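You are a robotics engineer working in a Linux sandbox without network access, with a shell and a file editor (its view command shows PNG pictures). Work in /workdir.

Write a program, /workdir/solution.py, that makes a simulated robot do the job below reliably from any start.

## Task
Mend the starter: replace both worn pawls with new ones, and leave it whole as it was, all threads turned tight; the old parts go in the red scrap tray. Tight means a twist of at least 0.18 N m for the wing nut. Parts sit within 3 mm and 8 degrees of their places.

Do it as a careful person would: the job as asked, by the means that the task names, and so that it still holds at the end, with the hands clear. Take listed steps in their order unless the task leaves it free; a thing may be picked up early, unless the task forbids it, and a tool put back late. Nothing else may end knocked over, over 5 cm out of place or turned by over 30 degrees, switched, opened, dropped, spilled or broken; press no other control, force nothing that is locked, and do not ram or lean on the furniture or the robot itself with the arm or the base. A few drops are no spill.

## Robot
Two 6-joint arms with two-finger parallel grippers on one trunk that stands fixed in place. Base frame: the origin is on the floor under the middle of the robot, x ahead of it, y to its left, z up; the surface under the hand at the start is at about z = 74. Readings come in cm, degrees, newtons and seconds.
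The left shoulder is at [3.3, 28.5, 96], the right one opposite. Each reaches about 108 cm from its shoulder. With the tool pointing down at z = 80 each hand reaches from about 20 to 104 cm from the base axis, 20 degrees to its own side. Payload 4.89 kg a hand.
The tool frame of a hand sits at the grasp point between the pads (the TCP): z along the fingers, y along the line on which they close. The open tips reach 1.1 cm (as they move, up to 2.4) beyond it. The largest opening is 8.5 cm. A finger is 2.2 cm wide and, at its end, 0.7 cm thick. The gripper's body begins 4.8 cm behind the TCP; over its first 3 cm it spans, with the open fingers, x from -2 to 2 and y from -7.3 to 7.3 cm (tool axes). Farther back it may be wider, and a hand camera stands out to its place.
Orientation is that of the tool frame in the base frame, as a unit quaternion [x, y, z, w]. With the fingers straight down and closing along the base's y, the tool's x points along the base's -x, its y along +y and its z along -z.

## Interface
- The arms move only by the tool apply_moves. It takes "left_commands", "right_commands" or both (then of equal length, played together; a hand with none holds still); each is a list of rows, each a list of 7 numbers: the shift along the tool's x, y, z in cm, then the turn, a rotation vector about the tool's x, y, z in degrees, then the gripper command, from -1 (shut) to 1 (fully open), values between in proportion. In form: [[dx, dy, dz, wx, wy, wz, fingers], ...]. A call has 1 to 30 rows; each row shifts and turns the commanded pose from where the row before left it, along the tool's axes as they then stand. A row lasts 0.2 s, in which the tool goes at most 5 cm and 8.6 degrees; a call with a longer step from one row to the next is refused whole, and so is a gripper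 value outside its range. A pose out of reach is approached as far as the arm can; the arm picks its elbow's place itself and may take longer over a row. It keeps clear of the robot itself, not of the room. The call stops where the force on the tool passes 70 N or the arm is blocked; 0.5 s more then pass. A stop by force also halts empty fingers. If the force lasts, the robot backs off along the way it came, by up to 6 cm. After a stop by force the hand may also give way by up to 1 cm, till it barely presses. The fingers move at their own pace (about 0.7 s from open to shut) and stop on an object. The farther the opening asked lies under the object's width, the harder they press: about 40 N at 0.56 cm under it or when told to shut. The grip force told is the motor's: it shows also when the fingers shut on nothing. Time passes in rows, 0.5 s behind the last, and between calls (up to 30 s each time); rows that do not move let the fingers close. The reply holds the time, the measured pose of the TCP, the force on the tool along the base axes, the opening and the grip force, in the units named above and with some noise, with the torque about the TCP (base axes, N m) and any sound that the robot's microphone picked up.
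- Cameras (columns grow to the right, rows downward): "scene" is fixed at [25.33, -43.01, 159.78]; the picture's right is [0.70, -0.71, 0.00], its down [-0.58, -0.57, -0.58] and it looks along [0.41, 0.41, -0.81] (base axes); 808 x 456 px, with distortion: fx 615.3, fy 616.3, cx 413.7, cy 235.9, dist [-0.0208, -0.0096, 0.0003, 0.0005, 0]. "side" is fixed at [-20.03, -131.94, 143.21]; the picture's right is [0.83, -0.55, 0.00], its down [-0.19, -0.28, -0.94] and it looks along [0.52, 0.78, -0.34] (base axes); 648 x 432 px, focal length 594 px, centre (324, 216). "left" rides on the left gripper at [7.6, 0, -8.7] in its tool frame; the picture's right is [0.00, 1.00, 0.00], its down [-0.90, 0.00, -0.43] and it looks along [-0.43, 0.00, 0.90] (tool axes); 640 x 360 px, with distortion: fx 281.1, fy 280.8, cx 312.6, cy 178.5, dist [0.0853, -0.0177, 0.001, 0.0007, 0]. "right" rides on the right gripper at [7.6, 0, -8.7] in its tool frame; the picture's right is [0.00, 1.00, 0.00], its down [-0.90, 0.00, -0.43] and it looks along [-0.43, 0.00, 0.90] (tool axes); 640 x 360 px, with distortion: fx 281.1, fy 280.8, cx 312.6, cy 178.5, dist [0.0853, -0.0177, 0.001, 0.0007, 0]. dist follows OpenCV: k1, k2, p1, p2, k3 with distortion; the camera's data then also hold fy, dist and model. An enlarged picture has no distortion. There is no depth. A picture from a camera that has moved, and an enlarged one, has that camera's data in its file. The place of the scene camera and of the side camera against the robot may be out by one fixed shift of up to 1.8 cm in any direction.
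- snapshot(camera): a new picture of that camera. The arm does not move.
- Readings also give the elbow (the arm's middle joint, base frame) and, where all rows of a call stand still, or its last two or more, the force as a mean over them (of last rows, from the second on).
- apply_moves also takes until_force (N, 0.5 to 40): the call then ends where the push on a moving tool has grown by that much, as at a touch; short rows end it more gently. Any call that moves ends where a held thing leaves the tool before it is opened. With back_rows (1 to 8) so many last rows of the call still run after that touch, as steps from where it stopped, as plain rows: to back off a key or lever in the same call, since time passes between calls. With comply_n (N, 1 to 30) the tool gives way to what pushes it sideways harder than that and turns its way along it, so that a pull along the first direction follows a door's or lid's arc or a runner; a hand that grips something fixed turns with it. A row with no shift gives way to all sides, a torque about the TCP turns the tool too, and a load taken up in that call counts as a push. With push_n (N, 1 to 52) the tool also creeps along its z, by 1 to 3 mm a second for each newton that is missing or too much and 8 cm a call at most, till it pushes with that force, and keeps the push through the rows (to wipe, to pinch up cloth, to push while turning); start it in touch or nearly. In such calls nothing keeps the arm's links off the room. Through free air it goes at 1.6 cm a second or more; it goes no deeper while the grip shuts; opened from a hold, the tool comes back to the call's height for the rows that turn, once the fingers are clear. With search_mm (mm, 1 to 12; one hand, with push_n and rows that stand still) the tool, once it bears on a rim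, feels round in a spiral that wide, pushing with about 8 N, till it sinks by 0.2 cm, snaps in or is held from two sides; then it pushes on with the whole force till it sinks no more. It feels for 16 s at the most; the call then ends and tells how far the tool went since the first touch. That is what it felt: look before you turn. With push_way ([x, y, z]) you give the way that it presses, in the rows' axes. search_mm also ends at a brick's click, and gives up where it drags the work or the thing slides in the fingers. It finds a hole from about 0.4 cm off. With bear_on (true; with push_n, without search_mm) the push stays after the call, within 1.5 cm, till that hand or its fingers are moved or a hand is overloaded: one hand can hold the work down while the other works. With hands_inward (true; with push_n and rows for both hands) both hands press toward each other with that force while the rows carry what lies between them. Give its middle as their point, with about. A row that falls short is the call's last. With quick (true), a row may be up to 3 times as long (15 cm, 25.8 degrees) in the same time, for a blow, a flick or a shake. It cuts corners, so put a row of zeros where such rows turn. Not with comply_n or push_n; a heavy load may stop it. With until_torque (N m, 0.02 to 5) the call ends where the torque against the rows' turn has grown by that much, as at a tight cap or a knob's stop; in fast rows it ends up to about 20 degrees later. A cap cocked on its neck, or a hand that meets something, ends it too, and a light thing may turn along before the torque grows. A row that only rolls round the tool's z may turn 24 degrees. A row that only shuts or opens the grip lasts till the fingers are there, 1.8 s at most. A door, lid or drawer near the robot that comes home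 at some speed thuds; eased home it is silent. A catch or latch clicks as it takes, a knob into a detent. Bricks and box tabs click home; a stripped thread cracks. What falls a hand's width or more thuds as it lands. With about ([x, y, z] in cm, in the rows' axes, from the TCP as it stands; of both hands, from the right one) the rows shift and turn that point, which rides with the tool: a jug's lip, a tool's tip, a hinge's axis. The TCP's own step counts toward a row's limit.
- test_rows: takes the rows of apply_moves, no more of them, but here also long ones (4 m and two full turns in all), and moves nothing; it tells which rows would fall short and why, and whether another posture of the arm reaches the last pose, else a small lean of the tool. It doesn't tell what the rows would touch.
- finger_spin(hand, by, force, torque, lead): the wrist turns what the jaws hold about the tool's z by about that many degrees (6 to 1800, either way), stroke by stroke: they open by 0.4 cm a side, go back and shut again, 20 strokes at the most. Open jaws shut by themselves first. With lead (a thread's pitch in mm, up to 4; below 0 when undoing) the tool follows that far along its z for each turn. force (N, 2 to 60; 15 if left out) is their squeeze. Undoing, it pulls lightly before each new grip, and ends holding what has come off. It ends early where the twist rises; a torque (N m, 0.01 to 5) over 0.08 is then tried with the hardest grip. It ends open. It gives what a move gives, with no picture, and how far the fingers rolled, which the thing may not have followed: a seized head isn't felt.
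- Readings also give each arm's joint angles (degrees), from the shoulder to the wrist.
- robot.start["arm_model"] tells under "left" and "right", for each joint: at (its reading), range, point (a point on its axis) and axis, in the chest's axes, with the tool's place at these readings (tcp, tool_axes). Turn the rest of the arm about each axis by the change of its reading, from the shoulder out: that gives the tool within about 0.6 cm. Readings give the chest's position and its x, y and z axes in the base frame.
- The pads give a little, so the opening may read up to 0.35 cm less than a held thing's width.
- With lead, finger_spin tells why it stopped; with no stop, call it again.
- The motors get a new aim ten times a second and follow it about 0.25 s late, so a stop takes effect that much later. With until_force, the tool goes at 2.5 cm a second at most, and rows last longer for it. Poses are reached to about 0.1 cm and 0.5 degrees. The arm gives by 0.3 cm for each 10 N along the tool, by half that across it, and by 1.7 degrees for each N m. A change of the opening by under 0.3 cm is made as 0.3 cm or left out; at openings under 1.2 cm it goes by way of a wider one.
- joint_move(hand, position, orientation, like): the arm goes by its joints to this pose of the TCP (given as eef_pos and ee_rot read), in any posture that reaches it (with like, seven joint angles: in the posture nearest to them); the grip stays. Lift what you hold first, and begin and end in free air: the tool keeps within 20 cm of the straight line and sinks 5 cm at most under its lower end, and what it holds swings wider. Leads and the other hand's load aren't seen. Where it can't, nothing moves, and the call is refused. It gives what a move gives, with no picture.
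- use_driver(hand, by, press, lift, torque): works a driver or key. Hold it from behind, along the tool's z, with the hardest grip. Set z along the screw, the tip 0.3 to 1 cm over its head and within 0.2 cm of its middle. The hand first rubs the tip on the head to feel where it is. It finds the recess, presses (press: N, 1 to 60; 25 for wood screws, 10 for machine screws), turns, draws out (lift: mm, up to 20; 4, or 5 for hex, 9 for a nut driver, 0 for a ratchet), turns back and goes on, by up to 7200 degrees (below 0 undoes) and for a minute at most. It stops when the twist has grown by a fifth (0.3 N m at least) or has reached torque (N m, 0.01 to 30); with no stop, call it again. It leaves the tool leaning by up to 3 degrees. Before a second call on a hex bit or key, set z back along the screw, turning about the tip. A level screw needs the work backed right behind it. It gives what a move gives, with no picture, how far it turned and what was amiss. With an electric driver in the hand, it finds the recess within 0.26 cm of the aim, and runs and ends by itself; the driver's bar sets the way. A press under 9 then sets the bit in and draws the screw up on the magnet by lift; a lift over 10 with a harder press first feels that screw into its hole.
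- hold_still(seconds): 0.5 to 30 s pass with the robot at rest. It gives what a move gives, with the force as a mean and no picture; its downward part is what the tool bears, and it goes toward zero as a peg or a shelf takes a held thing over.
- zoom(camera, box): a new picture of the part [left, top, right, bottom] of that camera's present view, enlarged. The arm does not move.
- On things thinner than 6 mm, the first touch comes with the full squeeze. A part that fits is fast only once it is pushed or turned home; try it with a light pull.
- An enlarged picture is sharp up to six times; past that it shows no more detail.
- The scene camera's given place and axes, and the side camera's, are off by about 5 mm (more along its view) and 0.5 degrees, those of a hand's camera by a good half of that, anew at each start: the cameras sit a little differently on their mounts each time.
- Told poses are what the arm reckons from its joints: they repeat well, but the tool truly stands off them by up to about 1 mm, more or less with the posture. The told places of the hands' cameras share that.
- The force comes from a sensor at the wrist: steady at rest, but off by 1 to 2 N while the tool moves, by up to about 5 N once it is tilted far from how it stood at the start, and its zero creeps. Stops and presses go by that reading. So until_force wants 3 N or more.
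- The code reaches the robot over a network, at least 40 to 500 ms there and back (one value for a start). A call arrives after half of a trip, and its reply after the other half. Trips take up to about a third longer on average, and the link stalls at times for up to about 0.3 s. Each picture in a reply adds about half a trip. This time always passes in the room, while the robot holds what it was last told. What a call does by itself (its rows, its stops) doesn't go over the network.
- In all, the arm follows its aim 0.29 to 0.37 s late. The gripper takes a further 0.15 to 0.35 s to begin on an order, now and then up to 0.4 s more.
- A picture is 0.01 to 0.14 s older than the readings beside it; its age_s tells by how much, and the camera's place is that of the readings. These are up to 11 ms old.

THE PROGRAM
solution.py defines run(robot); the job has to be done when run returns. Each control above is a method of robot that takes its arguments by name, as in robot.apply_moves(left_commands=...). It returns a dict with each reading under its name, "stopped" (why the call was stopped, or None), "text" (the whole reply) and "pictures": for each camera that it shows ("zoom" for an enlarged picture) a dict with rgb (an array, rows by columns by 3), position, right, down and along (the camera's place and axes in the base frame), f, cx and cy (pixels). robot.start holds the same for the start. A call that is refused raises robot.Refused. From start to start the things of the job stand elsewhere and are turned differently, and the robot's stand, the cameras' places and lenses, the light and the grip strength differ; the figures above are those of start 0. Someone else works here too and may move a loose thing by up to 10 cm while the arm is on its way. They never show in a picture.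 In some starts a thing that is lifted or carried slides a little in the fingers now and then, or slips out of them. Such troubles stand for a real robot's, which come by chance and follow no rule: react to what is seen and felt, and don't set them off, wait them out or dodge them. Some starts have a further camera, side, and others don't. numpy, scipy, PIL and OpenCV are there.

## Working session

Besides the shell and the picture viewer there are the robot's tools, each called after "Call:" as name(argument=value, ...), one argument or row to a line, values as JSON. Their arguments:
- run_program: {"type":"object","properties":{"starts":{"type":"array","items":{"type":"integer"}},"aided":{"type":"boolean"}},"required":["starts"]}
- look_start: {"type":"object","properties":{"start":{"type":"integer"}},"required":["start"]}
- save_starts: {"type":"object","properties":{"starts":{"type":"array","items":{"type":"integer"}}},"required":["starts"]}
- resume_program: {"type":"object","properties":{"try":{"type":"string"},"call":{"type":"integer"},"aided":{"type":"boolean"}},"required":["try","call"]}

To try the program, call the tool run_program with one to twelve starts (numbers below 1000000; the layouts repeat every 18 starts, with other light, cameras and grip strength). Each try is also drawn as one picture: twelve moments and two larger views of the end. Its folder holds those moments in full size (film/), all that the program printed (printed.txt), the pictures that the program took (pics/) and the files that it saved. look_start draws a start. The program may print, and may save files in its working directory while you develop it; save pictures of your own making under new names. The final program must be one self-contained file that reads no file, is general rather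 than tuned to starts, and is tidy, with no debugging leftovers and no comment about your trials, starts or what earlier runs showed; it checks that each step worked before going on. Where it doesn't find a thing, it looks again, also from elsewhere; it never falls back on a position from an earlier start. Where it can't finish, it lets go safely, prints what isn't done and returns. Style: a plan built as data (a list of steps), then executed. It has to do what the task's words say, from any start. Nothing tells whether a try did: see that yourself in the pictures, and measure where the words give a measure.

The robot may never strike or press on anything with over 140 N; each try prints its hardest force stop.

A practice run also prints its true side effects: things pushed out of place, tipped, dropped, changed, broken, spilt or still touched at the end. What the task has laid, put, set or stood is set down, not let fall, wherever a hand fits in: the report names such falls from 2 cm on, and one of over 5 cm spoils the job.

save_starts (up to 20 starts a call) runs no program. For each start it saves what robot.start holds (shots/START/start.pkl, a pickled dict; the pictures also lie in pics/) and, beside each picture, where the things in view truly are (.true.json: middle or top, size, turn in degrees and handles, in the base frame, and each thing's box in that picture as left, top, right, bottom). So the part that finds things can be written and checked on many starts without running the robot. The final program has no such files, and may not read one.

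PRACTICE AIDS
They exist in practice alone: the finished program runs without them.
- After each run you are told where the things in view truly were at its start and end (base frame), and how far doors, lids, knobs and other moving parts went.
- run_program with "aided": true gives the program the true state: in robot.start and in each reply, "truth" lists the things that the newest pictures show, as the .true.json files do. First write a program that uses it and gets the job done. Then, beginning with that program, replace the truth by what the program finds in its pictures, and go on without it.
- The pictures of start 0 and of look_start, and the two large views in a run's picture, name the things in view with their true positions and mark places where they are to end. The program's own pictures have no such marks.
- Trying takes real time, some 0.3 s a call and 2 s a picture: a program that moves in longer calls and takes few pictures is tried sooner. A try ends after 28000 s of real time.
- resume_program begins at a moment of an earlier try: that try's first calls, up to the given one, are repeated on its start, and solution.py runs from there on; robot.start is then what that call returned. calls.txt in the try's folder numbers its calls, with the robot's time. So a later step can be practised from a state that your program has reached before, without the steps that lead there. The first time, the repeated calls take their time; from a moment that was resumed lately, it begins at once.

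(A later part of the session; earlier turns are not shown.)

```bash
cd /workdir && ls && wc -l src/*.py && cat build.sh && cat src/a_geometry.py src/b_things.py
```

```text
aided.py
build.sh
bundle.py
cal011.pkl
dl.py
ds.py
dv.py
e1.py
e2.py
e3.py
e4.py
e5.py
e6.py
ed.py
lay.py
lg.py
lib0.py
mc.py
mkviews.py
mont.py
mounts011.pkl
o0.pkl
o0.txt
o1.pkl
o1.txt
pics
rp.py
runs
sc.py
shots
solution.py
src
st.py
start0
summ.py
t1.py
t10.py
t11.py
t12.py
t13.py
t14.py
t15.py
t16.py
t16b.py
t17.py
t18.py
t2.py
t3.py
t4.py
t5.py
t6.py
t7.py
t8.py
t9.py
  172 src/a_geometry.py
  153 src/b_things.py
  216 src/c_vision.py
  191 src/d_arm.py
  204 src/e_bench.py
  189 src/f_plan.py
  373 src/g_job.py
   54 src/h_run.py
   76 src/z_dev.py
   21 src/z_inject.py
 1649 total
#!/bin/bash
# build.sh [dev files...]
cd /workdir; cat src/[a-y]_*.py "$@" > solution.py; python -m pyflakes solution.py 2>/dev/null; python -c "import solution"; wc -l solution.py
"""Mend a recoil starter: new pawls in, worn pawls to the scrap tray, wing nut tight.

Lengths are in cm and angles in degrees. A pose is a 4 x 4 matrix, in the base frame
unless it is said to be in another.
"""
from dataclasses import dataclass, field, replace
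from functools import lru_cache
from itertools import islice, product

import cv2
import numpy as np
from numpy.linalg import inv, norm
from scipy.spatial import cKDTree
from scipy.spatial.transform import Rotation

TABLE = 74.0


# ---------------------------------------------------------------- poses and shapes

def frame(p=(0, 0, 0), yaw=0.0, pitch=0.0, roll=0.0):
    T = np.eye(4)
    T[:3, :3] = Rotation.from_euler('ZYX', [yaw, pitch, roll], degrees=True).as_matrix()
    T[:3, 3] = p
    return T


def place(T, points):
    return np.asarray(points, float) @ T[:3, :3].T + T[:3, 3]


def shifted(T, by):
    T = T.copy()
    T[:3, 3] += by
    return T


def turned(T, rotvec):
    """T turned about its own origin by a rotation vector (radians, outer axes)."""
    T = T.copy()
    T[:3, :3] = Rotation.from_rotvec(rotvec).as_matrix() @ T[:3, :3]
    return T


def wrap(angle, period=360):
    return (angle + period / 2) % period - period / 2


def bearing(v):
    return np.degrees(np.arctan2(v[1], v[0]))


def tilt(T):
    return np.degrees(np.arccos(np.clip(T[2, 2], -1, 1)))


def standing(T):
    """The nearest pose that stands level on the table."""
    return frame((*T[:2, 3], TABLE), bearing(T[:3, 0]))


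def arc(r, centre=(0, 0), start=0, end=345, step=15):
    a = np.radians(np.arange(start, end + 1, step))
    return np.c_[np.cos(a), np.sin(a)] * r + centre


def box(x0, x1, y0, y1):
    return np.array([[x0, y0], [x1, y0], [x1, y1], [x0, y1]], float)


def grid(xs, ys, zs=(0,)):
    return np.array(list(product(xs, ys, zs)), float)


def span(half, step):
    n = int(round(half / step))
    return np.arange(-n, n + 1) * step


def along(loop, gap):
    """Even steps round a closed outline: for each, its side and the share of that side passed."""
    lengths = norm(np.roll(loop, -1, 0) - loop, axis=1)
    s = np.arange(gap / 2, lengths.sum(), gap)
    i = np.searchsorted(lengths.cumsum(), s).clip(0, len(loop) - 1)
    return i, (1 - (lengths.cumsum()[i] - s) / lengths[i])[:, None]


@dataclass
class Prism:
    """A convex, anticlockwise outline drawn up from low to high, in the frame `at`.

    `drawn` names the edges that show in pictures: t(op), b(ottom), s(ides).
    `marks` are further outlines on the end faces, such as the rim of a hole.
    """
    outline: np.ndarray
    low: float
    high: float
    drawn: str = 'tbs'
    marks: tuple = ()
    at: np.ndarray = field(default_factory=frame)

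    def level(self, xy, z):
        return np.c_[xy, np.broadcast_to(z, len(xy))]

    def corners(self):
        return place(self.at, np.r_[self.level(self.outline, self.low), self.level(self.outline, self.high)])

    def sides(self):
        d = np.roll(self.outline, -1, 0) - self.outline
        return self.level(d[:, ::-1] * [1, -1] / norm(d, axis=1)[:, None], 0)

    def planes(self):
        n = self.sides()
        offsets = np.r_[(n[:, :2] * self.outline).sum(1), self.high, -self.low]
        n = np.r_[n, [[0, 0, 1], [0, 0, -1]]] @ self.at[:3, :3].T
        return n, offsets + n @ self.at[:3, 3]

    def edges(self, gap):
        """Rows of: point, direction, the normals of the two faces that meet there."""
        rows = [np.empty((0, 4, 3))]
        for name, z, up in (('t', self.high, 1), ('b', self.low, -1)):
            for k, loop in enumerate([self.outline, *self.marks] if name in self.drawn else []):
                i, part = along(loop, gap)
                d = (np.roll(loop, -1, 0) - loop)[i]
                end = np.tile([0, 0, up], (len(i), 1))
                rows.append(np.stack([self.level(loop[i] + d * part, z), self.level(d / norm(d, axis=1)[:, None], 0),
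                                      end, end if k else self.sides()[i]], 1))
        for z in np.arange(self.low + gap / 2, self.high, gap) if 's' in self.drawn else []:
            n = self.sides()
            rows.append(np.stack([self.level(self.outline, z), np.tile([0, 0, 1], (len(n), 1)),
                                  n, np.roll(n, 1, 0)], 1))
        rows = np.concatenate(rows) @ self.at[:3, :3].T
        rows[:, 0] += self.at[:3, 3]
        return rows


class Shape:
    """A thing made of prisms, with its edges sampled every `gap`."""

    def __init__(self, gap, *prisms):
        self.prisms, self.gap = prisms, gap
        self.corners = np.concatenate([p.corners() for p in prisms])
        self.planes = [p.planes() for p in prisms]
        self.edges = np.concatenate([p.edges(gap) for p in prisms])
        agree = (self.edges[:, 2] * self.edges[:, 3]).sum(1)
        self.crisp = (agree < 0.5) | (agree > 0.99999)

    def seen(self, T, eye):
        """Points and directions of the edges that can be seen from eye."""
        eye = place(inv(T), eye)
        facing = np.einsum('nkj,nj->nk', self.edges[:, 2:], eye - self.edges[:, 0]) > 0
        edges = self.edges[(facing[:, 0] != facing[:, 1]) | (facing[:, 0] & self.crisp)]
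        for normals, offsets in self.planes if len(self.planes) > 1 else []:
            room = offsets - 0.02 - edges[:, 0] @ normals.T
            rate = (eye - edges[:, 0]) @ normals.T + 1e-9
            enter = np.where(rate < 0, room / rate, 0).max(1)
            edges = edges[enter >= np.where(rate > 0, room / rate, 1).min(1)]
        return place(T, edges[:, 0]), edges[:, 1] @ T[:3, :3].T


class Coil(Shape):
    """A dark, open thing of which only the silhouette counts."""

    def seen(self, T, eye):
        points = place(T, self.corners)
        axes = np.linalg.svd([T[:3, 3] - eye])[2]
        rays = (points - eye) @ axes.T
        flat = rays[:, 1:] / rays[:, :1] * norm(T[:3, 3] - eye)
        hull = cv2.convexHull(flat.astype(np.float32), returnPoints=False).ravel()
        i, part = along(flat[hull], self.gap)
        ways = (np.roll(points[hull], -1, 0) - points[hull])[i]
        return points[hull][i] + ways * part, ways / norm(ways, axis=1)[:, None]


# ---------------------------------------------------------------- what the things look like

@dataclass
class Hold:
    """A way to pinch a part: along `axis` at `point`, with the finger tips `depth` below it."""
    axis: tuple
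    point: tuple
    width: float
    depth: float
    exact: bool = False
    cost: float = 0.0


@dataclass(eq=False)
class Kind:
    """A sort of part. `downs` are the sides it can rest on, the upright one first.

    `period` is the turn about its axis after which it looks the same (0: round).
    `coloured` tells which pixels, given as red, green and blue, may be of its colour.
    `likely` is the least score of a fit that is believed.
    """
    shape: Shape
    downs: list
    period: int
    holds: list
    coloured: object
    likely: float

    def rests(self, level):
        """Its poses on a flat surface at this height, for every side and heading."""
        poses = []
        for down in self.downs:
            T = frame()
            T[:3, :3] = Rotation.align_vectors([0, 0, -1], down)[0].as_matrix()
            T[2, 3] = level - self.bottom(T)
            period = self.period if down[:2] == (0, 0) else 360
            poses += [frame(yaw=yaw) @ T for yaw in range(0, max(period, 1), 10)]
        return poses

    def bottom(self, T):
        return place(T, self.shape.corners)[:, 2].min()

    def settles(self, T):
        """How many quarter turns from upright it comes to rest if let go so, and by what angle it topples."""
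        downs = self.downs / norm(self.downs, axis=1)[:, None]
        agree = downs @ -T[2, :3]
        return round(1 + downs[agree.argmax(), 2]), np.degrees(np.arccos(min(agree.max(), 1)))

    def oblique_holds(self, T):
        """Pinches along every level direction at the two outermost points: a last resort in a tight corner."""
        corners = place(T, self.shape.corners)
        for axis in np.c_[arc(1, end=170, step=10), np.zeros(18)]:
            ends = corners[[(corners @ axis).argmin(), (corners @ axis).argmax()]]
            width, askew = (ends[1] - ends[0]) @ axis, abs(np.cross(ends[1] - ends[0], axis)[2])
            point = (*ends.mean(0)[:2], self.bottom(T) + 0.5)
            if askew < min(1.9, 0.7 * width):
                yield Hold(axis @ T[:3, :3], place(inv(T), point), round(width, 1), 0.2, cost=40 + 100 * askew / width)

    @property
    def radius(self):
        return norm(self.shape.corners, axis=1).max()


def all_round(z, width, depth, exact):
    return [Hold((x, y, 0), (0, 0, z), width, depth, exact) for x, y in arc(1, end=165)]


def pawl(at=frame()):
    outline = np.r_[arc(0.64, (-1.03, 0), 90, 270), [[1.68, -0.48], [1.49, 0.09], [1.07, 0.39]]]
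    return Prism(outline, -0.55, 0.55, marks=(arc(0.35, (-1.03, 0)),), at=at)


def pawl_kind(coloured):
    holds = [Hold((0.985, -0.174, 0), (0.01, -0.18, 0), 3.39, 0.16, True),
             Hold((0, 1, 0), (-0.2, 0, 0), 1.25, 0.2), Hold((0, 0, 1), (0, 0, 0), 1.1, 0.3)]
    downs = [(0, 0, -1), (0, 0, 1), (0.06, -1, 0), (0.12, 1, 0)]
    return Kind(Shape(0.08, pawl()), downs, 360, holds, coloured, 0.6)


WING = np.r_[[[0.68, -0.94]], arc(0.64, (1.36, 0.33), -45, 180)]
NEW_PAWL = pawl_kind(lambda r, g, b: (r > 45) & (r < 1.3 * g))
WORN_PAWL = pawl_kind(lambda r, g, b: (r > 1.3 * g) & (r < 2.6 * g) & (b < 0.5 * r))
WING_NUT = Kind(
    Shape(0.08, Prism(arc(0.77), -1.0, 0.18, marks=(arc(0.47),)),
          *[Prism(WING, -0.2, 0.2, at=frame(yaw=yaw, roll=90)) for yaw in (0, 180)]),
    [(0, 0, -1), (0, 0, 1), (0.2, 1, 0), (-0.2, 1, 0)], 180,
    [Hold((0, 1, 0), (0, 0, -0.45), 1.5, 0.3, True), Hold((1, 0, 0), (0, 0, 0.28), 4.0, 0.5),
     Hold((0, 0, 1), (0, 0, 0), 2.0, 0.4)],
    lambda r, g, b: b < 0.4 * r, 0.55)
SPRING = Kind(
    Coil(0.06, Prism(arc(0.75), -0.58, 0.58), Prism(arc(0.62), -0.7, 0.7), Prism(arc(0.3), -0.8, 0.8)),
    [(0, 0, -1), (1, 0, 0)], 0,
    all_round(0, 1.5, 0.5, True) + [Hold((0, 0, 1), (0, 0, 0), 1.6, 0.45)],
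    lambda r, g, b: (r < 50) & (r < 1.4 * g + 4), 0.55)
CAM_PLATE = Kind(
    Shape(0.12, Prism(arc(3.19, end=354, step=6), -0.65, -0.44, 'tb'),
          Prism(arc(1.08), -0.65, 0.64, 'ts', (arc(0.47),)), Prism(arc(0.47), -0.65, 0, 'b')),
    [(0, 0, -1), (0, 0, 1)], 0,
    all_round(0.1, 2.2, 0.25, True) + all_round(-0.55, 6.35, 0.5, False),
    lambda r, g, b: r < 1.4 * g, 0.45)

# The starter's frame is on the table under its stud; the seats are given in the reel's frame.
REEL_TOP, PIN_TOP, STUD_TOP, THREAD_PITCH = 4.2, 5.25, 9.25, 0.125
PAWL_SEATS = [frame(yaw=yaw) @ frame((1.03, -2.5, 4.75)) for yaw in (0, 180)]
PLATE_SEAT, SPRING_SEAT, NUT_SEAT = frame((0, 0, 5.95)), frame((0, 0, 7.4)), frame((0, 0, 9.2))
STACK = {CAM_PLATE: PLATE_SEAT, SPRING: SPRING_SEAT, WING_NUT: NUT_SEAT}
PAWL_PAIR = Shape(0.1, *[pawl(seat) for seat in PAWL_SEATS])
POSTS = Shape(1, Prism(arc(0.4), REEL_TOP, STUD_TOP, ''),
              *[Prism(arc(0.28, (0, y)), REEL_TOP, PIN_TOP, '') for y in (-2.5, 2.5)])
HANDLE = Shape(0.1, Prism(arc(0.75), -2.85, 2.85, at=frame((-3.95, 10.3, 3.35), 27, 90)))
STARTER = Shape(
    0.3,
    Prism(box(-9.17, 9.17, -10.45, 10.45), 0, 1.1, 't', (box(-8.8, -7.1, -3.72, 3.72),)),
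    Prism(arc(7.15, end=354, step=6), 1.1, 3.7, 't'),
    Prism(arc(6.28, end=354, step=6), 1.1, REEL_TOP, 't'),
    *[Prism(arc(0.65, (x, y), step=30), 1.1, REEL_TOP - 0.3, 't') for x, y in arc(8.1, step=120)],
    *HANDLE.prisms,
    Prism(box(-0.5, 0.5, -3.5, 0), 2.8, 3.8, '', at=frame((-3.95, 10.3, 0), 24)),
    Prism(arc(0.75, step=30), REEL_TOP, 5.3, ''))

TRAY_FLOOR, TRAY_RIM = 0.4, 3.0
TRAY = Shape(0.4, Prism(box(-7.5, 7.5, -5.5, 5.5), 0, TRAY_RIM, 'ts', (box(-7.1, 7.1, -5.1, 5.1),)))
TRAY_WALLS = Shape(1, Prism(box(-7.5, 7.5, -5.5, 5.5), 0, TRAY_FLOOR, ''),
                   *[Prism(wall, 0, TRAY_RIM, '', at=frame(yaw=yaw))
                     for wall in (box(7.1, 7.5, -5.5, 5.5), box(-7.5, 7.5, 5.1, 5.5)) for yaw in (0, 180)])

# In the tool's frame: the light side faces of the fully open fingers.
FINGER_FACES = Shape(0.08, *[Prism(box(-0.78, 2.6, y - 0.25, y + 0.25), 1.0, 1.1, 't', at=frame(pitch=90))
                             for y in (-4.67, 4.67)])


def finger_tips(width):
    """How far the finger tips reach beyond the TCP at this opening."""
    return np.interp(width, [0, 1.3, 2, 4, 6, 8.5], [2.38, 2.42, 2.40, 2.23, 1.87, 1.08])


def finger_blocks(width):
    """The fingers as blocks in the tool's frame: x half-width, y from, y to, z from, z to."""
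    tip, y = finger_tips(width), width / 2
    return [(1.1, y, y + 0.7, tip - 3.7, tip), (0.75, y + 0.7, y + 1.3, tip - 3.7, tip - 0.9),
            (1.4, y, y + 1.5, -4.8, tip - 3.7), (1.95, y, max(y + 3, 6.3), -4.8, tip - 5.2)]


@lru_cache
def hand_points(width):
    """Points in the tool's frame on the fingers, the gripper's body and its camera."""
    def block(x, y0, y1, z0, z1):
        return grid(*[np.linspace(a, b, 2 + int((b - a) / 0.7)) for a, b in ((-x, x), (y0, y1))], (z0, z1))
    half = np.concatenate([block(*b) for b in finger_blocks(width)])
    return np.r_[half, half * [1, -1, 1], grid((-2, 0, 2), span(7.3, 0.9), (-4.8,)),
                 grid(span(4, 1), span(4, 1), (-8,)), grid(np.arange(5, 10.1), span(4.5, 0.9), (-7.2, -10))]
```

```bash
cd /workdir && cat src/c_vision.py
```

```text
# ---------------------------------------------------------------- pictures

class View:
    """An undistorted picture with its camera's pose and the edges found in it."""
    BINS = 12

    def __init__(self, picture, camera, blinds=()):
        self.picture, self.blinds = picture, blinds
        self.rgb = np.ascontiguousarray(picture['rgb'][..., :3])
        self.camera, self.eye, self.to_camera = camera, camera[:3, 3], inv(camera)
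        self.f, self.centre = picture['f'], np.array([picture['cx'], picture['cy']])
        self.size = np.array(self.rgb.shape[1::-1])
        self.open = np.zeros(self.rgb.shape[:2], np.uint8)
        self.open[3:-3, 3:-3] = 1
        for corners in blinds:
            self.paint(self.open, corners, 0)
        slope, angle = self.slopes(1.2)
        sharp = (self.slopes(3.0)[0] < 0.75 * slope) & (slope > 0.12 * cv2.dilate(slope, np.ones((9, 9))))
        level = 100 / max(0.7, 2.6 * np.percentile(slope, 25))
        gradient = [np.clip(slope * level * g(angle), -3e4, 3e4).astype(np.int16) for g in (np.cos, np.sin)]
        found = cv2.Canny(*gradient, 100, 170, L2gradient=True) * self.open * sharp
        _, labels, stats, _ = cv2.connectedComponentsWithStats(found)
        v, u = np.nonzero(found * (stats[labels, cv2.CC_STAT_AREA] > 5))
        self.points, self.angles = np.c_[u, v].astype(float), angle[v, u]
        self.faint = np.clip(100 / (slope[v, u] * level), 0, 1)
        self.trees, self.maps = {}, {}

    def filled(self, point):
        """This view with light gaps and glints closed, for a coil near the given point."""
        disc = cv2.getStructuringElement(cv2.MORPH_ELLIPSE, (2 * round(0.2 * self.scale(point)) + 1,) * 2)
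        rgb = cv2.morphologyEx(cv2.GaussianBlur(self.rgb, (0, 0), 0.8), cv2.MORPH_OPEN, disc)
        return View({**self.picture, 'rgb': np.clip(rgb, 8, 80)}, self.camera, self.blinds)

    def slopes(self, blur):
        soft = cv2.GaussianBlur(self.rgb.astype(np.float32), (0, 0), blur)
        gx, gy = cv2.Sobel(soft, -1, 1, 0) / 8, cv2.Sobel(soft, -1, 0, 1) / 8
        even, odd = (gx * gx - gy * gy).mean(2), 2 * (gx * gy).mean(2)
        return np.sqrt(np.hypot(even, odd)), np.arctan2(odd, even) / 2

    def project(self, points):
        p = place(self.to_camera, points)
        return p[..., :2] / np.maximum(p[..., 2:], 0.5) * self.f + self.centre

    def paint(self, image, corners, value):
        cv2.fillConvexPoly(image, cv2.convexHull(self.project(corners).round().astype(np.int32)), value)

    def index(self, uv):
        u, v = np.moveaxis(np.clip(uv.round(), 0, self.size - 1).astype(int), -1, 0)
        return v, u

    def scale(self, point):
        return self.f / max(place(self.to_camera, point)[2], 1)

    def silhouettes(self, things):
        inside = np.zeros_like(self.open)
        for shape, T in things:
            for prism in shape.prisms:
                self.paint(inside, place(T, prism.corners()), 1)
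        return inside

    def share(self, shape, T, chosen):
        """The share of a shape's silhouette that shows the chosen pixels."""
        inside = self.silhouettes([(shape, T)]) > 0
        return (chosen & self.open)[inside].mean() if inside.any() else 0

    def blot(self, shape, T):
        """How much more of a convex shape's silhouette is dark than of a band round it."""
        outside = np.ones_like(self.open)
        self.paint(outside, place(T, shape.corners), 0)
        away = cv2.distanceTransform(outside, cv2.DIST_L2, 3)[self.open > 0] / self.scale(T[:3, 3])
        grey = self.rgb[self.open > 0].mean(1)
        core, band = grey[away == 0], grey[(away > 0.08) & (away < 0.3)]
        if min(len(core), len(band)) < 10:
            return 0
        dark = 1.6 * np.median(core) + 4
        return (core < dark).mean() - (band < dark).mean()

    def pixels(self, coloured):
        return coloured(*np.moveaxis(cv2.GaussianBlur(self.rgb.astype(np.float32), (0, 0), 2), -1, 0))

    def bare_table(self, around):
        """The smooth, even-coloured region that most of these table points lie in."""
        v, u = self.index(self.project(around))
        v, u = v[self.open[v, u] > 0], u[self.open[v, u] > 0]
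        if len(v) < 20:
            return np.zeros_like(self.open)
        soft = cv2.GaussianBlur(self.rgb.astype(np.float32), (0, 0), 1.2) + 1
        usual = np.median(soft[v, u], 0)
        light = (soft / usual).mean(2)
        plain = (abs(soft / usual / light[..., None] - 1).max(2) < 0.2) & (light > 0.25)
        smooth = self.slopes(1.2)[0] < 0.04 * usual.mean() * np.sqrt(light)
        labels = cv2.connectedComponents(cv2.erode(self.open * (plain & smooth), np.ones((3, 3))), connectivity=4)[1]
        votes = np.bincount(labels[v, u], minlength=labels.max() + 1)
        votes[0] = 0
        return (votes > 0.1 * len(v))[labels].astype(np.uint8)

    def islands(self, things, around):
        """Where small, sharply outlined things lie on the bare table, the known things left out."""
        table = self.bare_table(around)
        rest = self.open & ~table & ~cv2.dilate(self.silhouettes(things), np.ones((5, 5)))
        cores = cv2.distanceTransform(rest, cv2.DIST_L2, 3) > 0.55 * self.scale(around.mean(0))
        count, labels, stats, middles = cv2.connectedComponentsWithStats(cores.astype(np.uint8))
        slope, found = cv2.dilate(self.slopes(1.2)[0] * rest, np.ones((5, 5))), []
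        for k in range(1, count if table.any() else 0):
            ray = self.camera[:3, :3] @ np.r_[(middles[k] - self.centre) / self.f, 1]
            point = self.eye + ray * (TABLE + 0.6 - self.eye[2]) / min(ray[2], -0.1)
            if 0.2 < stats[k, cv2.CC_STAT_AREA] / self.scale(point) ** 2 < 60:
                found.append((slope[labels == k].max() / self.rgb[table > 0].mean(), point))
        return [point for contrast, point in sorted(found, key=lambda item: -item[0]) if contrast > 0.07]

    def outline(self, shape, T):
        """The shape's visible edge points, their pixels and the angles of their normals; overlaps count once."""
        points, ways = shape.seen(T, self.eye)
        uv = self.project(points)
        d = self.project(points + 0.01 * ways) - uv
        cells = (uv / (shape.gap * self.scale(T[:3, 3]))).round() @ (1, 1e6)
        once = np.sort(np.unique(cells, return_index=True)[1])
        return points[once], uv[once], np.arctan2(d[once, 0], -d[once, 1])

    def nearest(self, uv, angles, reach):
        """For each pixel the nearest edge that runs the same way, and how far off it is."""
        def key(uv, angles, faint):
            return np.c_[uv, reach * np.c_[1.5 * np.cos(2 * angles), 1.5 * np.sin(2 * angles), 0.7 * faint]]
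        if reach not in self.trees:
            self.trees[reach] = cKDTree(np.r_[key(self.points, self.angles, self.faint), [[-1e4] * 5]])
        off, i = self.trees[reach].query(key(uv, angles, 0 * angles))
        return np.r_[self.points, [[-1e4] * 2]][i], off / reach

    def closeness(self, reach):
        """For each edge direction, a map of how much nearer than by chance such an edge is."""
        if reach not in self.maps:
            maps = []
            for k in range(self.BINS):
                along = abs(wrap(np.degrees(self.angles) - 180 * k / self.BINS, 180)) < 15
                clear = np.ones_like(self.open)
                clear[self.index(self.points[along])] = 0
                near = 1 - (np.minimum(cv2.distanceTransform(clear, cv2.DIST_L2, 3), reach) / reach) ** 2
                maps.append(near - 0.6 * cv2.blur(near, (8 * reach, 8 * reach)))
            self.maps[reach] = np.where(self.open, np.stack(maps), 0.15).astype(np.float32)
        return self.maps[reach]

    def agreement(self, shape, T, shifts, slack, middle):
        """How well the shape's outline meets the edges, for each shift of a pose near `middle`."""
        maps = self.closeness(max(2, round(slack * self.scale(middle))))
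        moves = self.project(middle + shifts) - self.project(middle)
        _, uv, angles = self.outline(shape, T)
        some = slice(None, None, max(1, len(uv) // 70))
        bins = (angles[some] / np.pi * self.BINS).round().astype(int) % self.BINS
        return maps[(bins, *self.index(uv[some] + moves[:, None]))].mean(1)


def search(views, shape, poses, shifts, slack):
    """The best of the shifts for each of the poses, as (score, pose), best first."""
    middle, found = np.mean([T[:3, 3] for T in poses], 0), []
    for T in poses:
        scores = sum(view.agreement(shape, T, shifts, slack, middle) for view in views)
        found.append((scores.max(), shifted(T, shifts[scores.argmax()])))
    return sorted(found, key=lambda item: -item[0])


def refine(views, shape, start, spread, slack=0.2):
    """Pull a pose onto the edges in the views; return the share of edges found, and the pose.

    `spread` tells how far the pose may be from `start`: three shifts and three turns.
    """
    T, stiffness = start, np.diag(1 / np.r_[spread[:3], np.radians(spread[3:])] ** 2)
    for width in np.geomspace(slack, slack / 5, 5).repeat(2):
        away = np.r_[(T - start)[:3, 3], Rotation.from_matrix(T[:3, :3] @ start[:3, :3].T).as_rotvec()]
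        A, b, hits, count = stiffness.copy(), -stiffness @ away, 0, 0
        for view in views:
            points, uv, angles = view.outline(shape, T)
            shown = view.open[view.index(uv)] > 0
            count += max(shown.sum(), 0.55 * len(uv) / len(views), 1)
            points, uv, angles = points[shown], uv[shown], angles[shown]
            target, off = view.nearest(uv, angles, max(2, round(width * view.scale(T[:3, 3]))))
            n = np.c_[np.cos(angles), np.sin(angles)]
            planes = np.c_[n, -(n * (target - view.centre)).sum(1) / view.f] @ view.camera[:3, :3].T
            J = np.c_[planes, np.cross(points - T[:3, 3], planes)]
            weight = np.clip(1 - (off / 1.6) ** 2, 0, 1) ** 2 * 25 / max(len(off), 50) / width ** 2
            A += J.T * weight @ J
            b -= J.T * weight @ (planes * (points - view.eye)).sum(1)
            hits += (off < 1).sum()
        step = np.linalg.solve(A, b)
        T = shifted(turned(T, step[3:]), step[:3])
    return hits / count, T


STANDING, RESTING, LEANING = (1, 1, 0.03, 0.1, 0.1, 4), (1, 1, 0.03, 0.7, 0.7, 20), (1, 1, 0.4, 12, 12, 20)


def match(views, shape, poses, shifts, spread, slack=0.25, each=3):
    """Fits of a shape near these poses and shifts, as (score, pose), best first."""
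    if isinstance(shape, Coil):
        views = [view.filled(poses[0][:3, 3]) for view in views]
    tried = []
    for _, T in search(views, shape, poses, shifts, slack):
        if len(tried) < 9 and sum(T[2, :3] @ other[2, :3] > 0.97 for other in tried) < each:
            tried.append(T)
    fits = [refine(views, shape, T, spread, slack) for T in tried]
    if isinstance(shape, Coil):
        fits = [((score + np.mean([view.blot(shape, T) for view in views])) / 2, T) for score, T in fits]
    return sorted(fits, key=lambda fit: -fit[0])


def find_fixture(view, shape, period, places):
    """The best fit of a large thing that stands on the table near one of these places."""
    tries = []
    for x, y, _ in places:
        if view.open[view.index(view.project((x, y, TABLE + 2)))]:
            poses = [frame((x, y, TABLE), yaw) for yaw in range(0, period, 6)]
            tries += search([view], shape, poses, grid(span(5, 0.4), span(5, 0.4)), 0.6)[:2]
    tries.sort(key=lambda item: -item[0])
    fits = [refine([view], shape, T, (2, 2, 0.03, 0.1, 0.1, 10), 0.8) for _, T in tries[:6]]
    return max(fits, key=lambda fit: fit[0], default=(0, None))
```

```bash
cd /workdir && cat src/d_arm.py src/e_bench.py
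```

```text
# ---------------------------------------------------------------- one arm

class Trouble(Exception):
    """Something went wrong that another go may mend."""


class Stuck(Exception):
    """The job can't be finished."""


def tool_pose(p, yaw, lean=0.0):
    """The tool pointing down. At yaw 0 its camera is on the robot's side; a positive lean raises the camera."""
    return frame(p, yaw, 180 + lean)


def upright_lean(held):
    """The lean of the tool that stands a part, given in the tool's frame, upright."""
    return np.degrees(np.arctan2(held[0, 2], -held[2, 2]))


class Arm:
    HAND, WRIST, OFFSET, STRETCH, ROLL = 24.2, 10.0, 13.3, 81.0, 170

    def __init__(self, robot, side):
        self.robot, self.side, self.inward = robot, side, 1 if side == 'right' else -1
        self.shoulder = np.add(robot.start['chest position'], robot.start['arm_model'][side]['point'][0])
        self.standby = tool_pose(self.shoulder + (39, 0, 7), 0)
        self.bias, self.headroom = np.zeros(3), 0.0
        self.note(robot.start)
        self.pose, self.opening = self.measured, 8.5
        self.lens = robot.start['pictures'][side]
        camera = frame()
        camera[:3] = np.transpose([self.lens[k] for k in ('right', 'down', 'along', 'position')])
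        camera[:3, :3] = Rotation.from_matrix(camera[:3, :3]).as_matrix()
        self.mount = inv(self.measured) @ camera

    def note(self, reply):
        self.measured = frame(reply[self.side + '_eef_pos'] - self.bias)
        self.measured[:3, :3] = Rotation.from_quat(reply[self.side + '_ee_rot']).as_matrix()
        self.width, self.twist = reply[self.side + '_width'], reply[self.side + '_moment'][2]

    def correct(self, error):
        """Take an error out of all that this arm tells of places."""
        self.bias, self.pose, self.measured = self.bias + error, shifted(self.pose, -error), shifted(self.measured, -error)

    def holds(self):
        return self.opening == 0 and self.width > 0.6

    # What the arm can reach

    def heading(self, point):
        d = np.subtract(point[:2], self.shoulder[:2])
        return bearing(d) - self.inward * np.degrees(np.arcsin(min(self.OFFSET / norm(d), 1)))

    def angles(self, T):
        """Yaw and lean of a tool pose, the yaw wound as the wrist has to turn."""
        heading = self.heading(T[:3, 3])
        yaw = heading + wrap(bearing(T[:3, 1]) - 90 - heading)
        z = (frame(yaw=-yaw) @ T)[:3, 2]
        return yaw, np.degrees(np.arctan2(-z[0], -z[2]))

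    def wrist(self, T):
        """The middles of the wrist's three joints, and the hand's roll."""
        last = T[:3, 3] - self.HAND * T[:3, 2]
        heading = np.radians(self.heading(last))
        across = np.array([-np.sin(heading), np.cos(heading), 0])
        ahead = np.cross(T[:3, 2], across)
        ahead /= norm(ahead)
        middle = last - self.WRIST * ahead
        return np.array([middle - self.inward * self.OFFSET * across, middle, last]), bearing(-ahead @ T[:3, :2])

    def reaches(self, T):
        joints, roll = self.wrist(T)
        askew = abs((joints[1] - joints[0]) @ T[:3, 2]) / self.OFFSET
        return 28 < norm(joints[0] - self.shoulder) < self.STRETCH and abs(roll) < self.ROLL and askew < 0.93

    def within_reach(self, T, back=None):
        """The pose, drawn back as far as the arm needs: toward the shoulder, unless another way is given."""
        back = (self.shoulder - T[:3, 3]) * (1, 1, 0) if back is None else back
        poses = [shifted(T, back / norm(back) * d) for d in range(50)]
        return next((pose for pose in poses if self.reaches(pose)), T)

    def upright(self, point, roll=0.0):
        return tool_pose(point, self.heading(point) + roll)

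    def distance(self, point):
        return norm(np.subtract(point[:2], self.shoulder[:2]))

    def wrist_points(self, T):
        middles = np.r_[self.wrist(T)[0], place(T, [(0, 0, -16)])]
        return (middles[:, None] + np.c_[arc(6.5, step=45), np.full(8, -5.5)]).reshape(-1, 3)

    # Moving

    def play(self, rows, **options):
        """Run rows of six numbers at the present opening; tell whether a touch or a twist stopped them."""
        grip = float(np.clip(self.opening / 4.25 - 1, -1, 1))
        rows = [[*map(float, row), grip] for row in rows]
        for first in range(0, len(rows), 30):
            try:
                reply = self.robot.apply_moves(**{self.side + '_commands': rows[first:first + 30]}, **options)
            except self.robot.Refused as refusal:
                self.pose = self.measured
                raise Trouble(refusal)
            self.note(reply)
            if reply['stopped']:
                break
        stopped = reply['stopped']
        off = (self.measured - self.pose)[:3, 3]
        swing = np.degrees(Rotation.from_matrix((inv(self.pose) @ self.measured)[:3, :3]).magnitude())
        loose = stopped or 'push_n' in options
        self.pose = self.measured if loose or norm(off) > 0.16 or swing > 0.8 else shifted(self.pose, 0.3 * off)
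        if stopped and 'left the tool' in stopped:
            raise Trouble('it slipped out of the fingers')
        if stopped and not options:
            self.headroom += 1.5
            raise Trouble(stopped)
        if not loose and (norm(off) > 1.2 or swing > 6):
            raise Trouble('the arm fell short')
        return bool(stopped)

    def follow(self, poses, **options):
        rows = []
        for pose in poses:
            step, self.pose = inv(self.pose) @ pose, pose
            rows.append([*step[:3, 3], *Rotation.from_matrix(step[:3, :3]).as_rotvec(degrees=True)])
        return self.play(rows, **options)

    def move(self, target, step=2.5, **options):
        """Go straight to a pose, `step` cm a row."""
        a, b = (np.r_[T[:3, 3], self.angles(T)] for T in (self.pose, target))
        count = int(max(norm((b - a)[:3]) / step, norm((b - a)[3:]) / 7.5)) + 1
        return self.follow([tool_pose(v[:3], *v[3:]) for v in np.linspace(a, b, count + 1)[1:]], **options)

    def go(self, way):
        """Rise to the first of these poses, and only then follow the others."""
        if way[0][2, 3] > self.pose[2, 3] + 0.1:
            self.move(way[0], 1.0)
        self.follow(way[1:])

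    def rise(self, by, step=1.5, **options):
        return self.move(shifted(self.pose, (0, 0, by)), step, **options)

    def roll(self, angle, step=23.0, **options):
        """Turn the hand about its own axis, anticlockwise as seen from above."""
        count = int(abs(angle) / step) + 1
        self.pose = self.pose @ frame(yaw=-angle)
        return self.play([[0, 0, 0, 0, 0, -angle / count]] * count, **options)

    def orbit(self, centre, angle, **options):
        """Turn the hand about the vertical through a point."""
        turns = np.linspace(0, angle, int(abs(angle) / 8) + 2)[1:]
        return self.follow([frame(centre, turn) @ shifted(self.pose, -centre) for turn in turns], **options)

    def rest(self, rows=1, **options):
        return self.play([[0] * 6] * rows, **options)

    def grip(self, opening):
        if abs(opening - self.opening) > 0.05:
            self.opening = opening
            self.rest(2)

    # Seeing

    def look(self, point=None, half=4.0, fingers=True):
        """A view of `half` cm above and below a point, or of all that the hand's camera sees."""
        camera, size = self.measured @ self.mount, np.array(self.lens['rgb'].shape[1::-1])
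        middle, reach = size / 2, size / 2
        if point is not None:
            p = place(inv(camera), point)
            depth = max(p[2], 5)
            reach = size / size[1] * np.clip(self.lens['f'] * half / depth, size[1] / 12, size[1] / 2)
            ray = np.clip(p[:2] / depth, -1.2, 1.2)
            ray = ray * (1 + self.lens.get('dist', [0])[0] * ray @ ray)
            middle = np.clip(ray * self.lens['f'] + (self.lens['cx'], self.lens['cy']), reach, size - reach)
        reply = self.robot.zoom(camera=self.side, box=np.r_[middle - reach, middle + reach].clip(0, None).tolist())
        blinds = [place(self.measured, grid((-x, x), (side * y0, side * y1), (z0, z1)))
                  for x, y0, y1, z0, z1 in finger_blocks(self.width) for side in (1, -1) if fingers]
        return View(reply['pictures']['zoom'], camera, blinds)

    def calibrate(self):
        """Find how the camera truly sits by looking at the open fingers; tell whether they were made out."""
        self.grip(8.5)
        views = [self.look(place(self.measured, (1, y, -0.7)), 2.2, fingers=False) for y in (4.5, -4.5)]
        score, T = match(views, FINGER_FACES, [self.measured @ frame((0, 0, z)) for z in span(0.8, 0.2)],
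                         grid(span(0.9, 0.06), span(0.9, 0.06)), (0.5, 0.5, 0.5, 0.3, 0.3, 0.3), 0.12, each=9)[0]
        if score > 0.82:
            self.mount = inv(T) @ self.measured @ self.mount
        return score > 0.82


# ---------------------------------------------------------------- the bench as a map

class Ground:
    """The height of what stands on the table, on a fine grid."""
    CORNER, CELL, CELLS = np.array([20.0, -70.0]), 0.1, (1100, 1400)

    def __init__(self, things, base=None):
        self.heights = np.full(self.CELLS, TABLE, np.float32) if base is None else base.copy()
        self.spread = {}
        solids = [place(T, prism.corners()) for shape, T in things for prism in shape.prisms]
        for corners in sorted(solids, key=lambda corners: corners[:, 2].max()):
            outline = cv2.convexHull(np.transpose(self.index(corners)[::-1]).astype(np.int32))
            cv2.fillConvexPoly(self.heights, outline, float(corners[:, 2].max()))

    @classmethod
    def index(cls, points):
        cells = ((np.asarray(points)[..., :2] - cls.CORNER) / cls.CELL).round().astype(int)
        return tuple(np.moveaxis(cells.clip(0, np.subtract(cls.CELLS, 1)), -1, 0))

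    def height(self, points, margin=0.0):
        """The greatest height within the margin of each point."""
        if margin not in self.spread:
            disc = cv2.getStructuringElement(cv2.MORPH_ELLIPSE, (2 * round(margin / self.CELL) + 1,) * 2)
            self.spread[margin] = cv2.dilate(self.heights, disc)
        return self.spread[margin][self.index(points)]

    def clearance(self, points, margin):
        return (points[..., 2] - self.height(points, margin)).min(-1)

    def levels(self, point, reach):
        """Heights on which a part near this point could rest, each with the shifts that lead there."""
        shifts = grid(span(reach, 0.2), span(reach, 0.2))
        under, near = self.height(point + shifts), self.height(point + shifts, 1.0)
        values, counts = np.unique(under.round(1), return_counts=True)
        return [(level, shifts[(under < level + 0.6) & (near > level - 0.1)])
                for level in values[(counts > 25) & (values < TABLE + 7)]]


def chart(views, things, around):
    """Where the views show bare table, and heights that stand in for the large unknown things."""
    step = 5
    cells = Ground.CORNER + Ground.CELL * step * (np.stack(np.indices(np.divide(Ground.CELLS, step).astype(int)), -1) + 0.5)
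    points = np.dstack([cells, np.full(cells.shape[:2], TABLE)])
    bare, covered = np.zeros((2, *cells.shape[:2]), np.uint8)
    for view in views:
        table, index = view.bare_table(around), view.index(view.project(points))
        if table.any():
            bare |= table[index]
            covered |= (view.open & ~view.silhouettes(things))[index]
    disc = cv2.getStructuringElement(cv2.MORPH_ELLIPSE, (13, 13))
    large = cv2.morphologyEx(covered & ~bare, cv2.MORPH_OPEN, disc)
    inside = cv2.distanceTransform(large, cv2.DIST_L2, 3) * step * Ground.CELL
    free = cv2.morphologyEx(bare, cv2.MORPH_CLOSE, disc) & ~large
    return [cv2.resize(layer, Ground.CELLS[::-1], interpolation=cv2.INTER_NEAREST)
            for layer in (free, TABLE + np.minimum(2 * inside, 27))]


def route(arm, target, points, ground, floor, gap, margin, stride, vias=()):
    """The lowest way of tool poses to above the target that keeps the points (tool frame) clear.

    The first pose is straight above the present one; `stride` is the pace, 1 or 2.
    The gap grows with each bump that the arm has had.
    """
    start = arm.pose
    a, b = np.array(arm.angles(start)), np.array(arm.angles(target))
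    ways = []
    whole, early, late = (0, 1), (0, 0.5), (0.5, 1)
    orders = (whole, whole), (early, early), (late, late), (early, late), (late, early)
    for via, order in product([[], *([v] for v in vias)], orders[:5 if abs(b - a)[1] > 5 else 3]):
        begin, end = np.transpose(order)
        stops = np.array([start[:2, 3], *via, target[:2, 3]])
        run = np.r_[0, (norm(np.diff(stops, axis=0), axis=1) + 1e-6).cumsum()]
        count = stride * (int(max(run[-1] / 1.2 / stride, norm((b - a) / (end - begin)) / 7.5)) + 1)
        s = np.linspace(0, 1, count + 1)
        yaw, lean = (a + np.clip((s[:, None] - begin) / (end - begin), 0, 1) * (b - a)).T
        poses = np.tile(np.eye(4), (count + 1, 1, 1))
        poses[:, :3, :3] = Rotation.from_euler('ZY', np.c_[yaw, 180 + lean], degrees=True).as_matrix()
        poses[:, :2, 3] = np.transpose([np.interp(s * run[-1], run, c) for c in stops.T])
        swept = points @ poses[:, :3, :3].transpose(0, 2, 1) + poses[:, None, :3, 3]
        need = (np.maximum(ground.height(swept, margin), floor) - swept[..., 2]).max(1) + gap + arm.headroom
        need = np.maximum(need, min(start[2, 3], target[2, 3]))
        apart = abs(np.arange(count + 1) - np.arange(count + 1)[:, None])
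        poses[:, 2, 3] = np.max([(need - 1.2 * (apart - 1).clip(0)).max(1),
                                 start[2, 3] - 1.2 * apart[0], target[2, 3] - 1.2 * apart[-1]], 0)
        ways.append(((poses[:, 2, 3] - TABLE).sum(), poses[::stride]))
    ways = [poses for _, poses in sorted(ways, key=lambda way: way[0])]
    return next((poses for poses in ways if all(map(arm.reaches, poses[1:]))), ways[0])


@dataclass(eq=False)
class Part:
    kind: Kind
    pose: np.ndarray = None

    @property
    def middle(self):
        return self.pose[:3, 3]


class Bench:
    """What is known of the things on the table."""
    SURE, LIKELY = 0.78, 0.55

    def __init__(self, kinds):
        self.parts = {name: Part(kind) for name, kind in kinds.items()}
        self.starter = self.reel = self.tray = self.free = self.tall = None

    @property
    def stud(self):
        return self.starter[:3, 3]

    def things(self, without=None, posts=True):
        things = [(STARTER, self.starter), (TRAY_WALLS, self.tray), (POSTS, self.reel if posts else None)]
        things += [(part.kind.shape, part.pose) for part in self.parts.values() if part is not without]
        return [(shape, T) for shape, T in things if T is not None]

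    def ground(self, without=None):
        return Ground(self.things(without), self.tall)

    def surroundings(self):
        """Points of the table round the starter."""
        return np.concatenate([np.c_[arc(r, self.stud[:2], step=5), np.full(70, TABLE)] for r in (15, 18, 21)])

    def spots(self, part):
        """Points of the table with room for the part and a hand, the handiest first."""
        level = self.free * (self.ground(part).heights == TABLE)
        room = cv2.distanceTransform(level, cv2.DIST_L2, 5) * Ground.CELL
        points = grid(np.arange(36, 100, 1.5), span(50, 1.5), (TABLE,))
        points = points[room[Ground.index(points)] > 5.5]
        return points[(norm(points - part.middle, axis=1) + norm(points - self.stud, axis=1)).argsort()]

    def avoid(self, point):
        cv2.circle(self.free, tuple(map(int, Ground.index(point)[::-1])), round(2 / Ground.CELL), 0, -1)

    def in_tray(self, part):
        return part.pose is not None and (abs(place(inv(self.tray), part.middle)) < (7.1, 5.1, 2.5)).all()

    def move_tray(self, T):
        """Note where the tray stands; what lies in it has moved with it."""
        for part in self.parts.values():
            if self.tray is not None and self.in_tray(part):
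                part.pose = T @ inv(self.tray) @ part.pose
        self.tray = T

    def move_starter(self, T):
        """Note where the starter stands, still whole."""
        self.starter = self.reel = T
        for part in self.parts.values():
            if part.kind in STACK:
                part.pose = T @ STACK[part.kind]

    def on_stud(self, part):
        off = part.middle - self.stud
        return norm(off[:2]) < 0.3 and off[2] > NUT_SEAT[2, 3] - 0.4 and tilt(part.pose) < 10

    def nut_on_stud(self, views, play):
        poses = [self.starter @ NUT_SEAT @ frame(yaw=yaw) for yaw in range(0, 180, 10)]
        shifts = grid(span(play, 0.15), span(play, 0.15), np.arange(0, 1.1, 0.1))
        return match(views, WING_NUT.shape, poses, shifts, (play, play, 0.5, 1, 1, 20))

    def fits(self, part, views, point):
        """Batches of fits of a part within 3 cm of a point, the likeliest ways to lie first."""
        kind = part.kind
        if kind is WING_NUT and norm((point - self.stud)[:2]) < 4:
            yield self.nut_on_stud(views, 0.6)
        levels = Ground(self.things(part, posts=False)).levels(point, 3)
        levels.sort(key=lambda item: abs(item[0] + 0.6 - point[2]))
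        seeds = []
        for level, shifts in levels:
            poses = [shifted(T, point * (1, 1, 0)) for T in kind.rests(level)]
            batch = match(views, kind.shape, poses, shifts, RESTING)
            seeds.append(batch[0])
            yield batch
        tips = [(0, 0, 0)] + [np.radians(angle) * np.r_[axis, 0] for angle in (18, 36, 54) for axis in arc(1, step=30)]
        shifts = grid(span(1.5, 0.25), span(1.5, 0.25), np.arange(-0.6, kind.radius, 0.3))
        for _, seed in sorted(seeds, key=lambda fit: -fit[0])[:2]:
            batch = match(views, kind.shape, [turned(seed, tip) for tip in tips], shifts, LEANING)
            yield [(score - 0.08, T) for score, T in batch if kind.bottom(T) > TABLE - 0.3]

    def identify(self, part, views, point):
        """The best fit of a part near a point, as (score, pose); what is known to be another part is left out."""
        view, shape = views[-1], part.kind.shape
        others = [other for other in self.parts.values() if other is not part and other.pose is not None]
        twins = view.silhouettes([(shape, other.pose) for other in others if other.kind is part.kind])
        may_be = view.pixels(part.kind.coloured) & (twins == 0)
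        best = (0, None)
        for batch in self.fits(part, views, point):
            for score, T in batch:
                apart = all(norm(T[:3, 3] - other.middle) > 0.8 for other in others)
                if score > best[0] and apart and view.share(shape, T, may_be) > 0.35:
                    best = (score, T)
            if best[0] > self.SURE:
                break
        return best

    def nooks(self, part, centre, reach):
        """Points on and beside the known things, where a part would not stand out from the table."""
        ground = Ground(self.things(part, posts=False))
        points = grid(span(reach, 5), span(reach, 5)) + centre * (1, 1, 0)
        points = points[ground.height(points, 3.0) > TABLE]
        points[:, 2] = ground.height(points) + 0.6
        return sorted(points, key=lambda point: norm((point - centre)[:2]))
```

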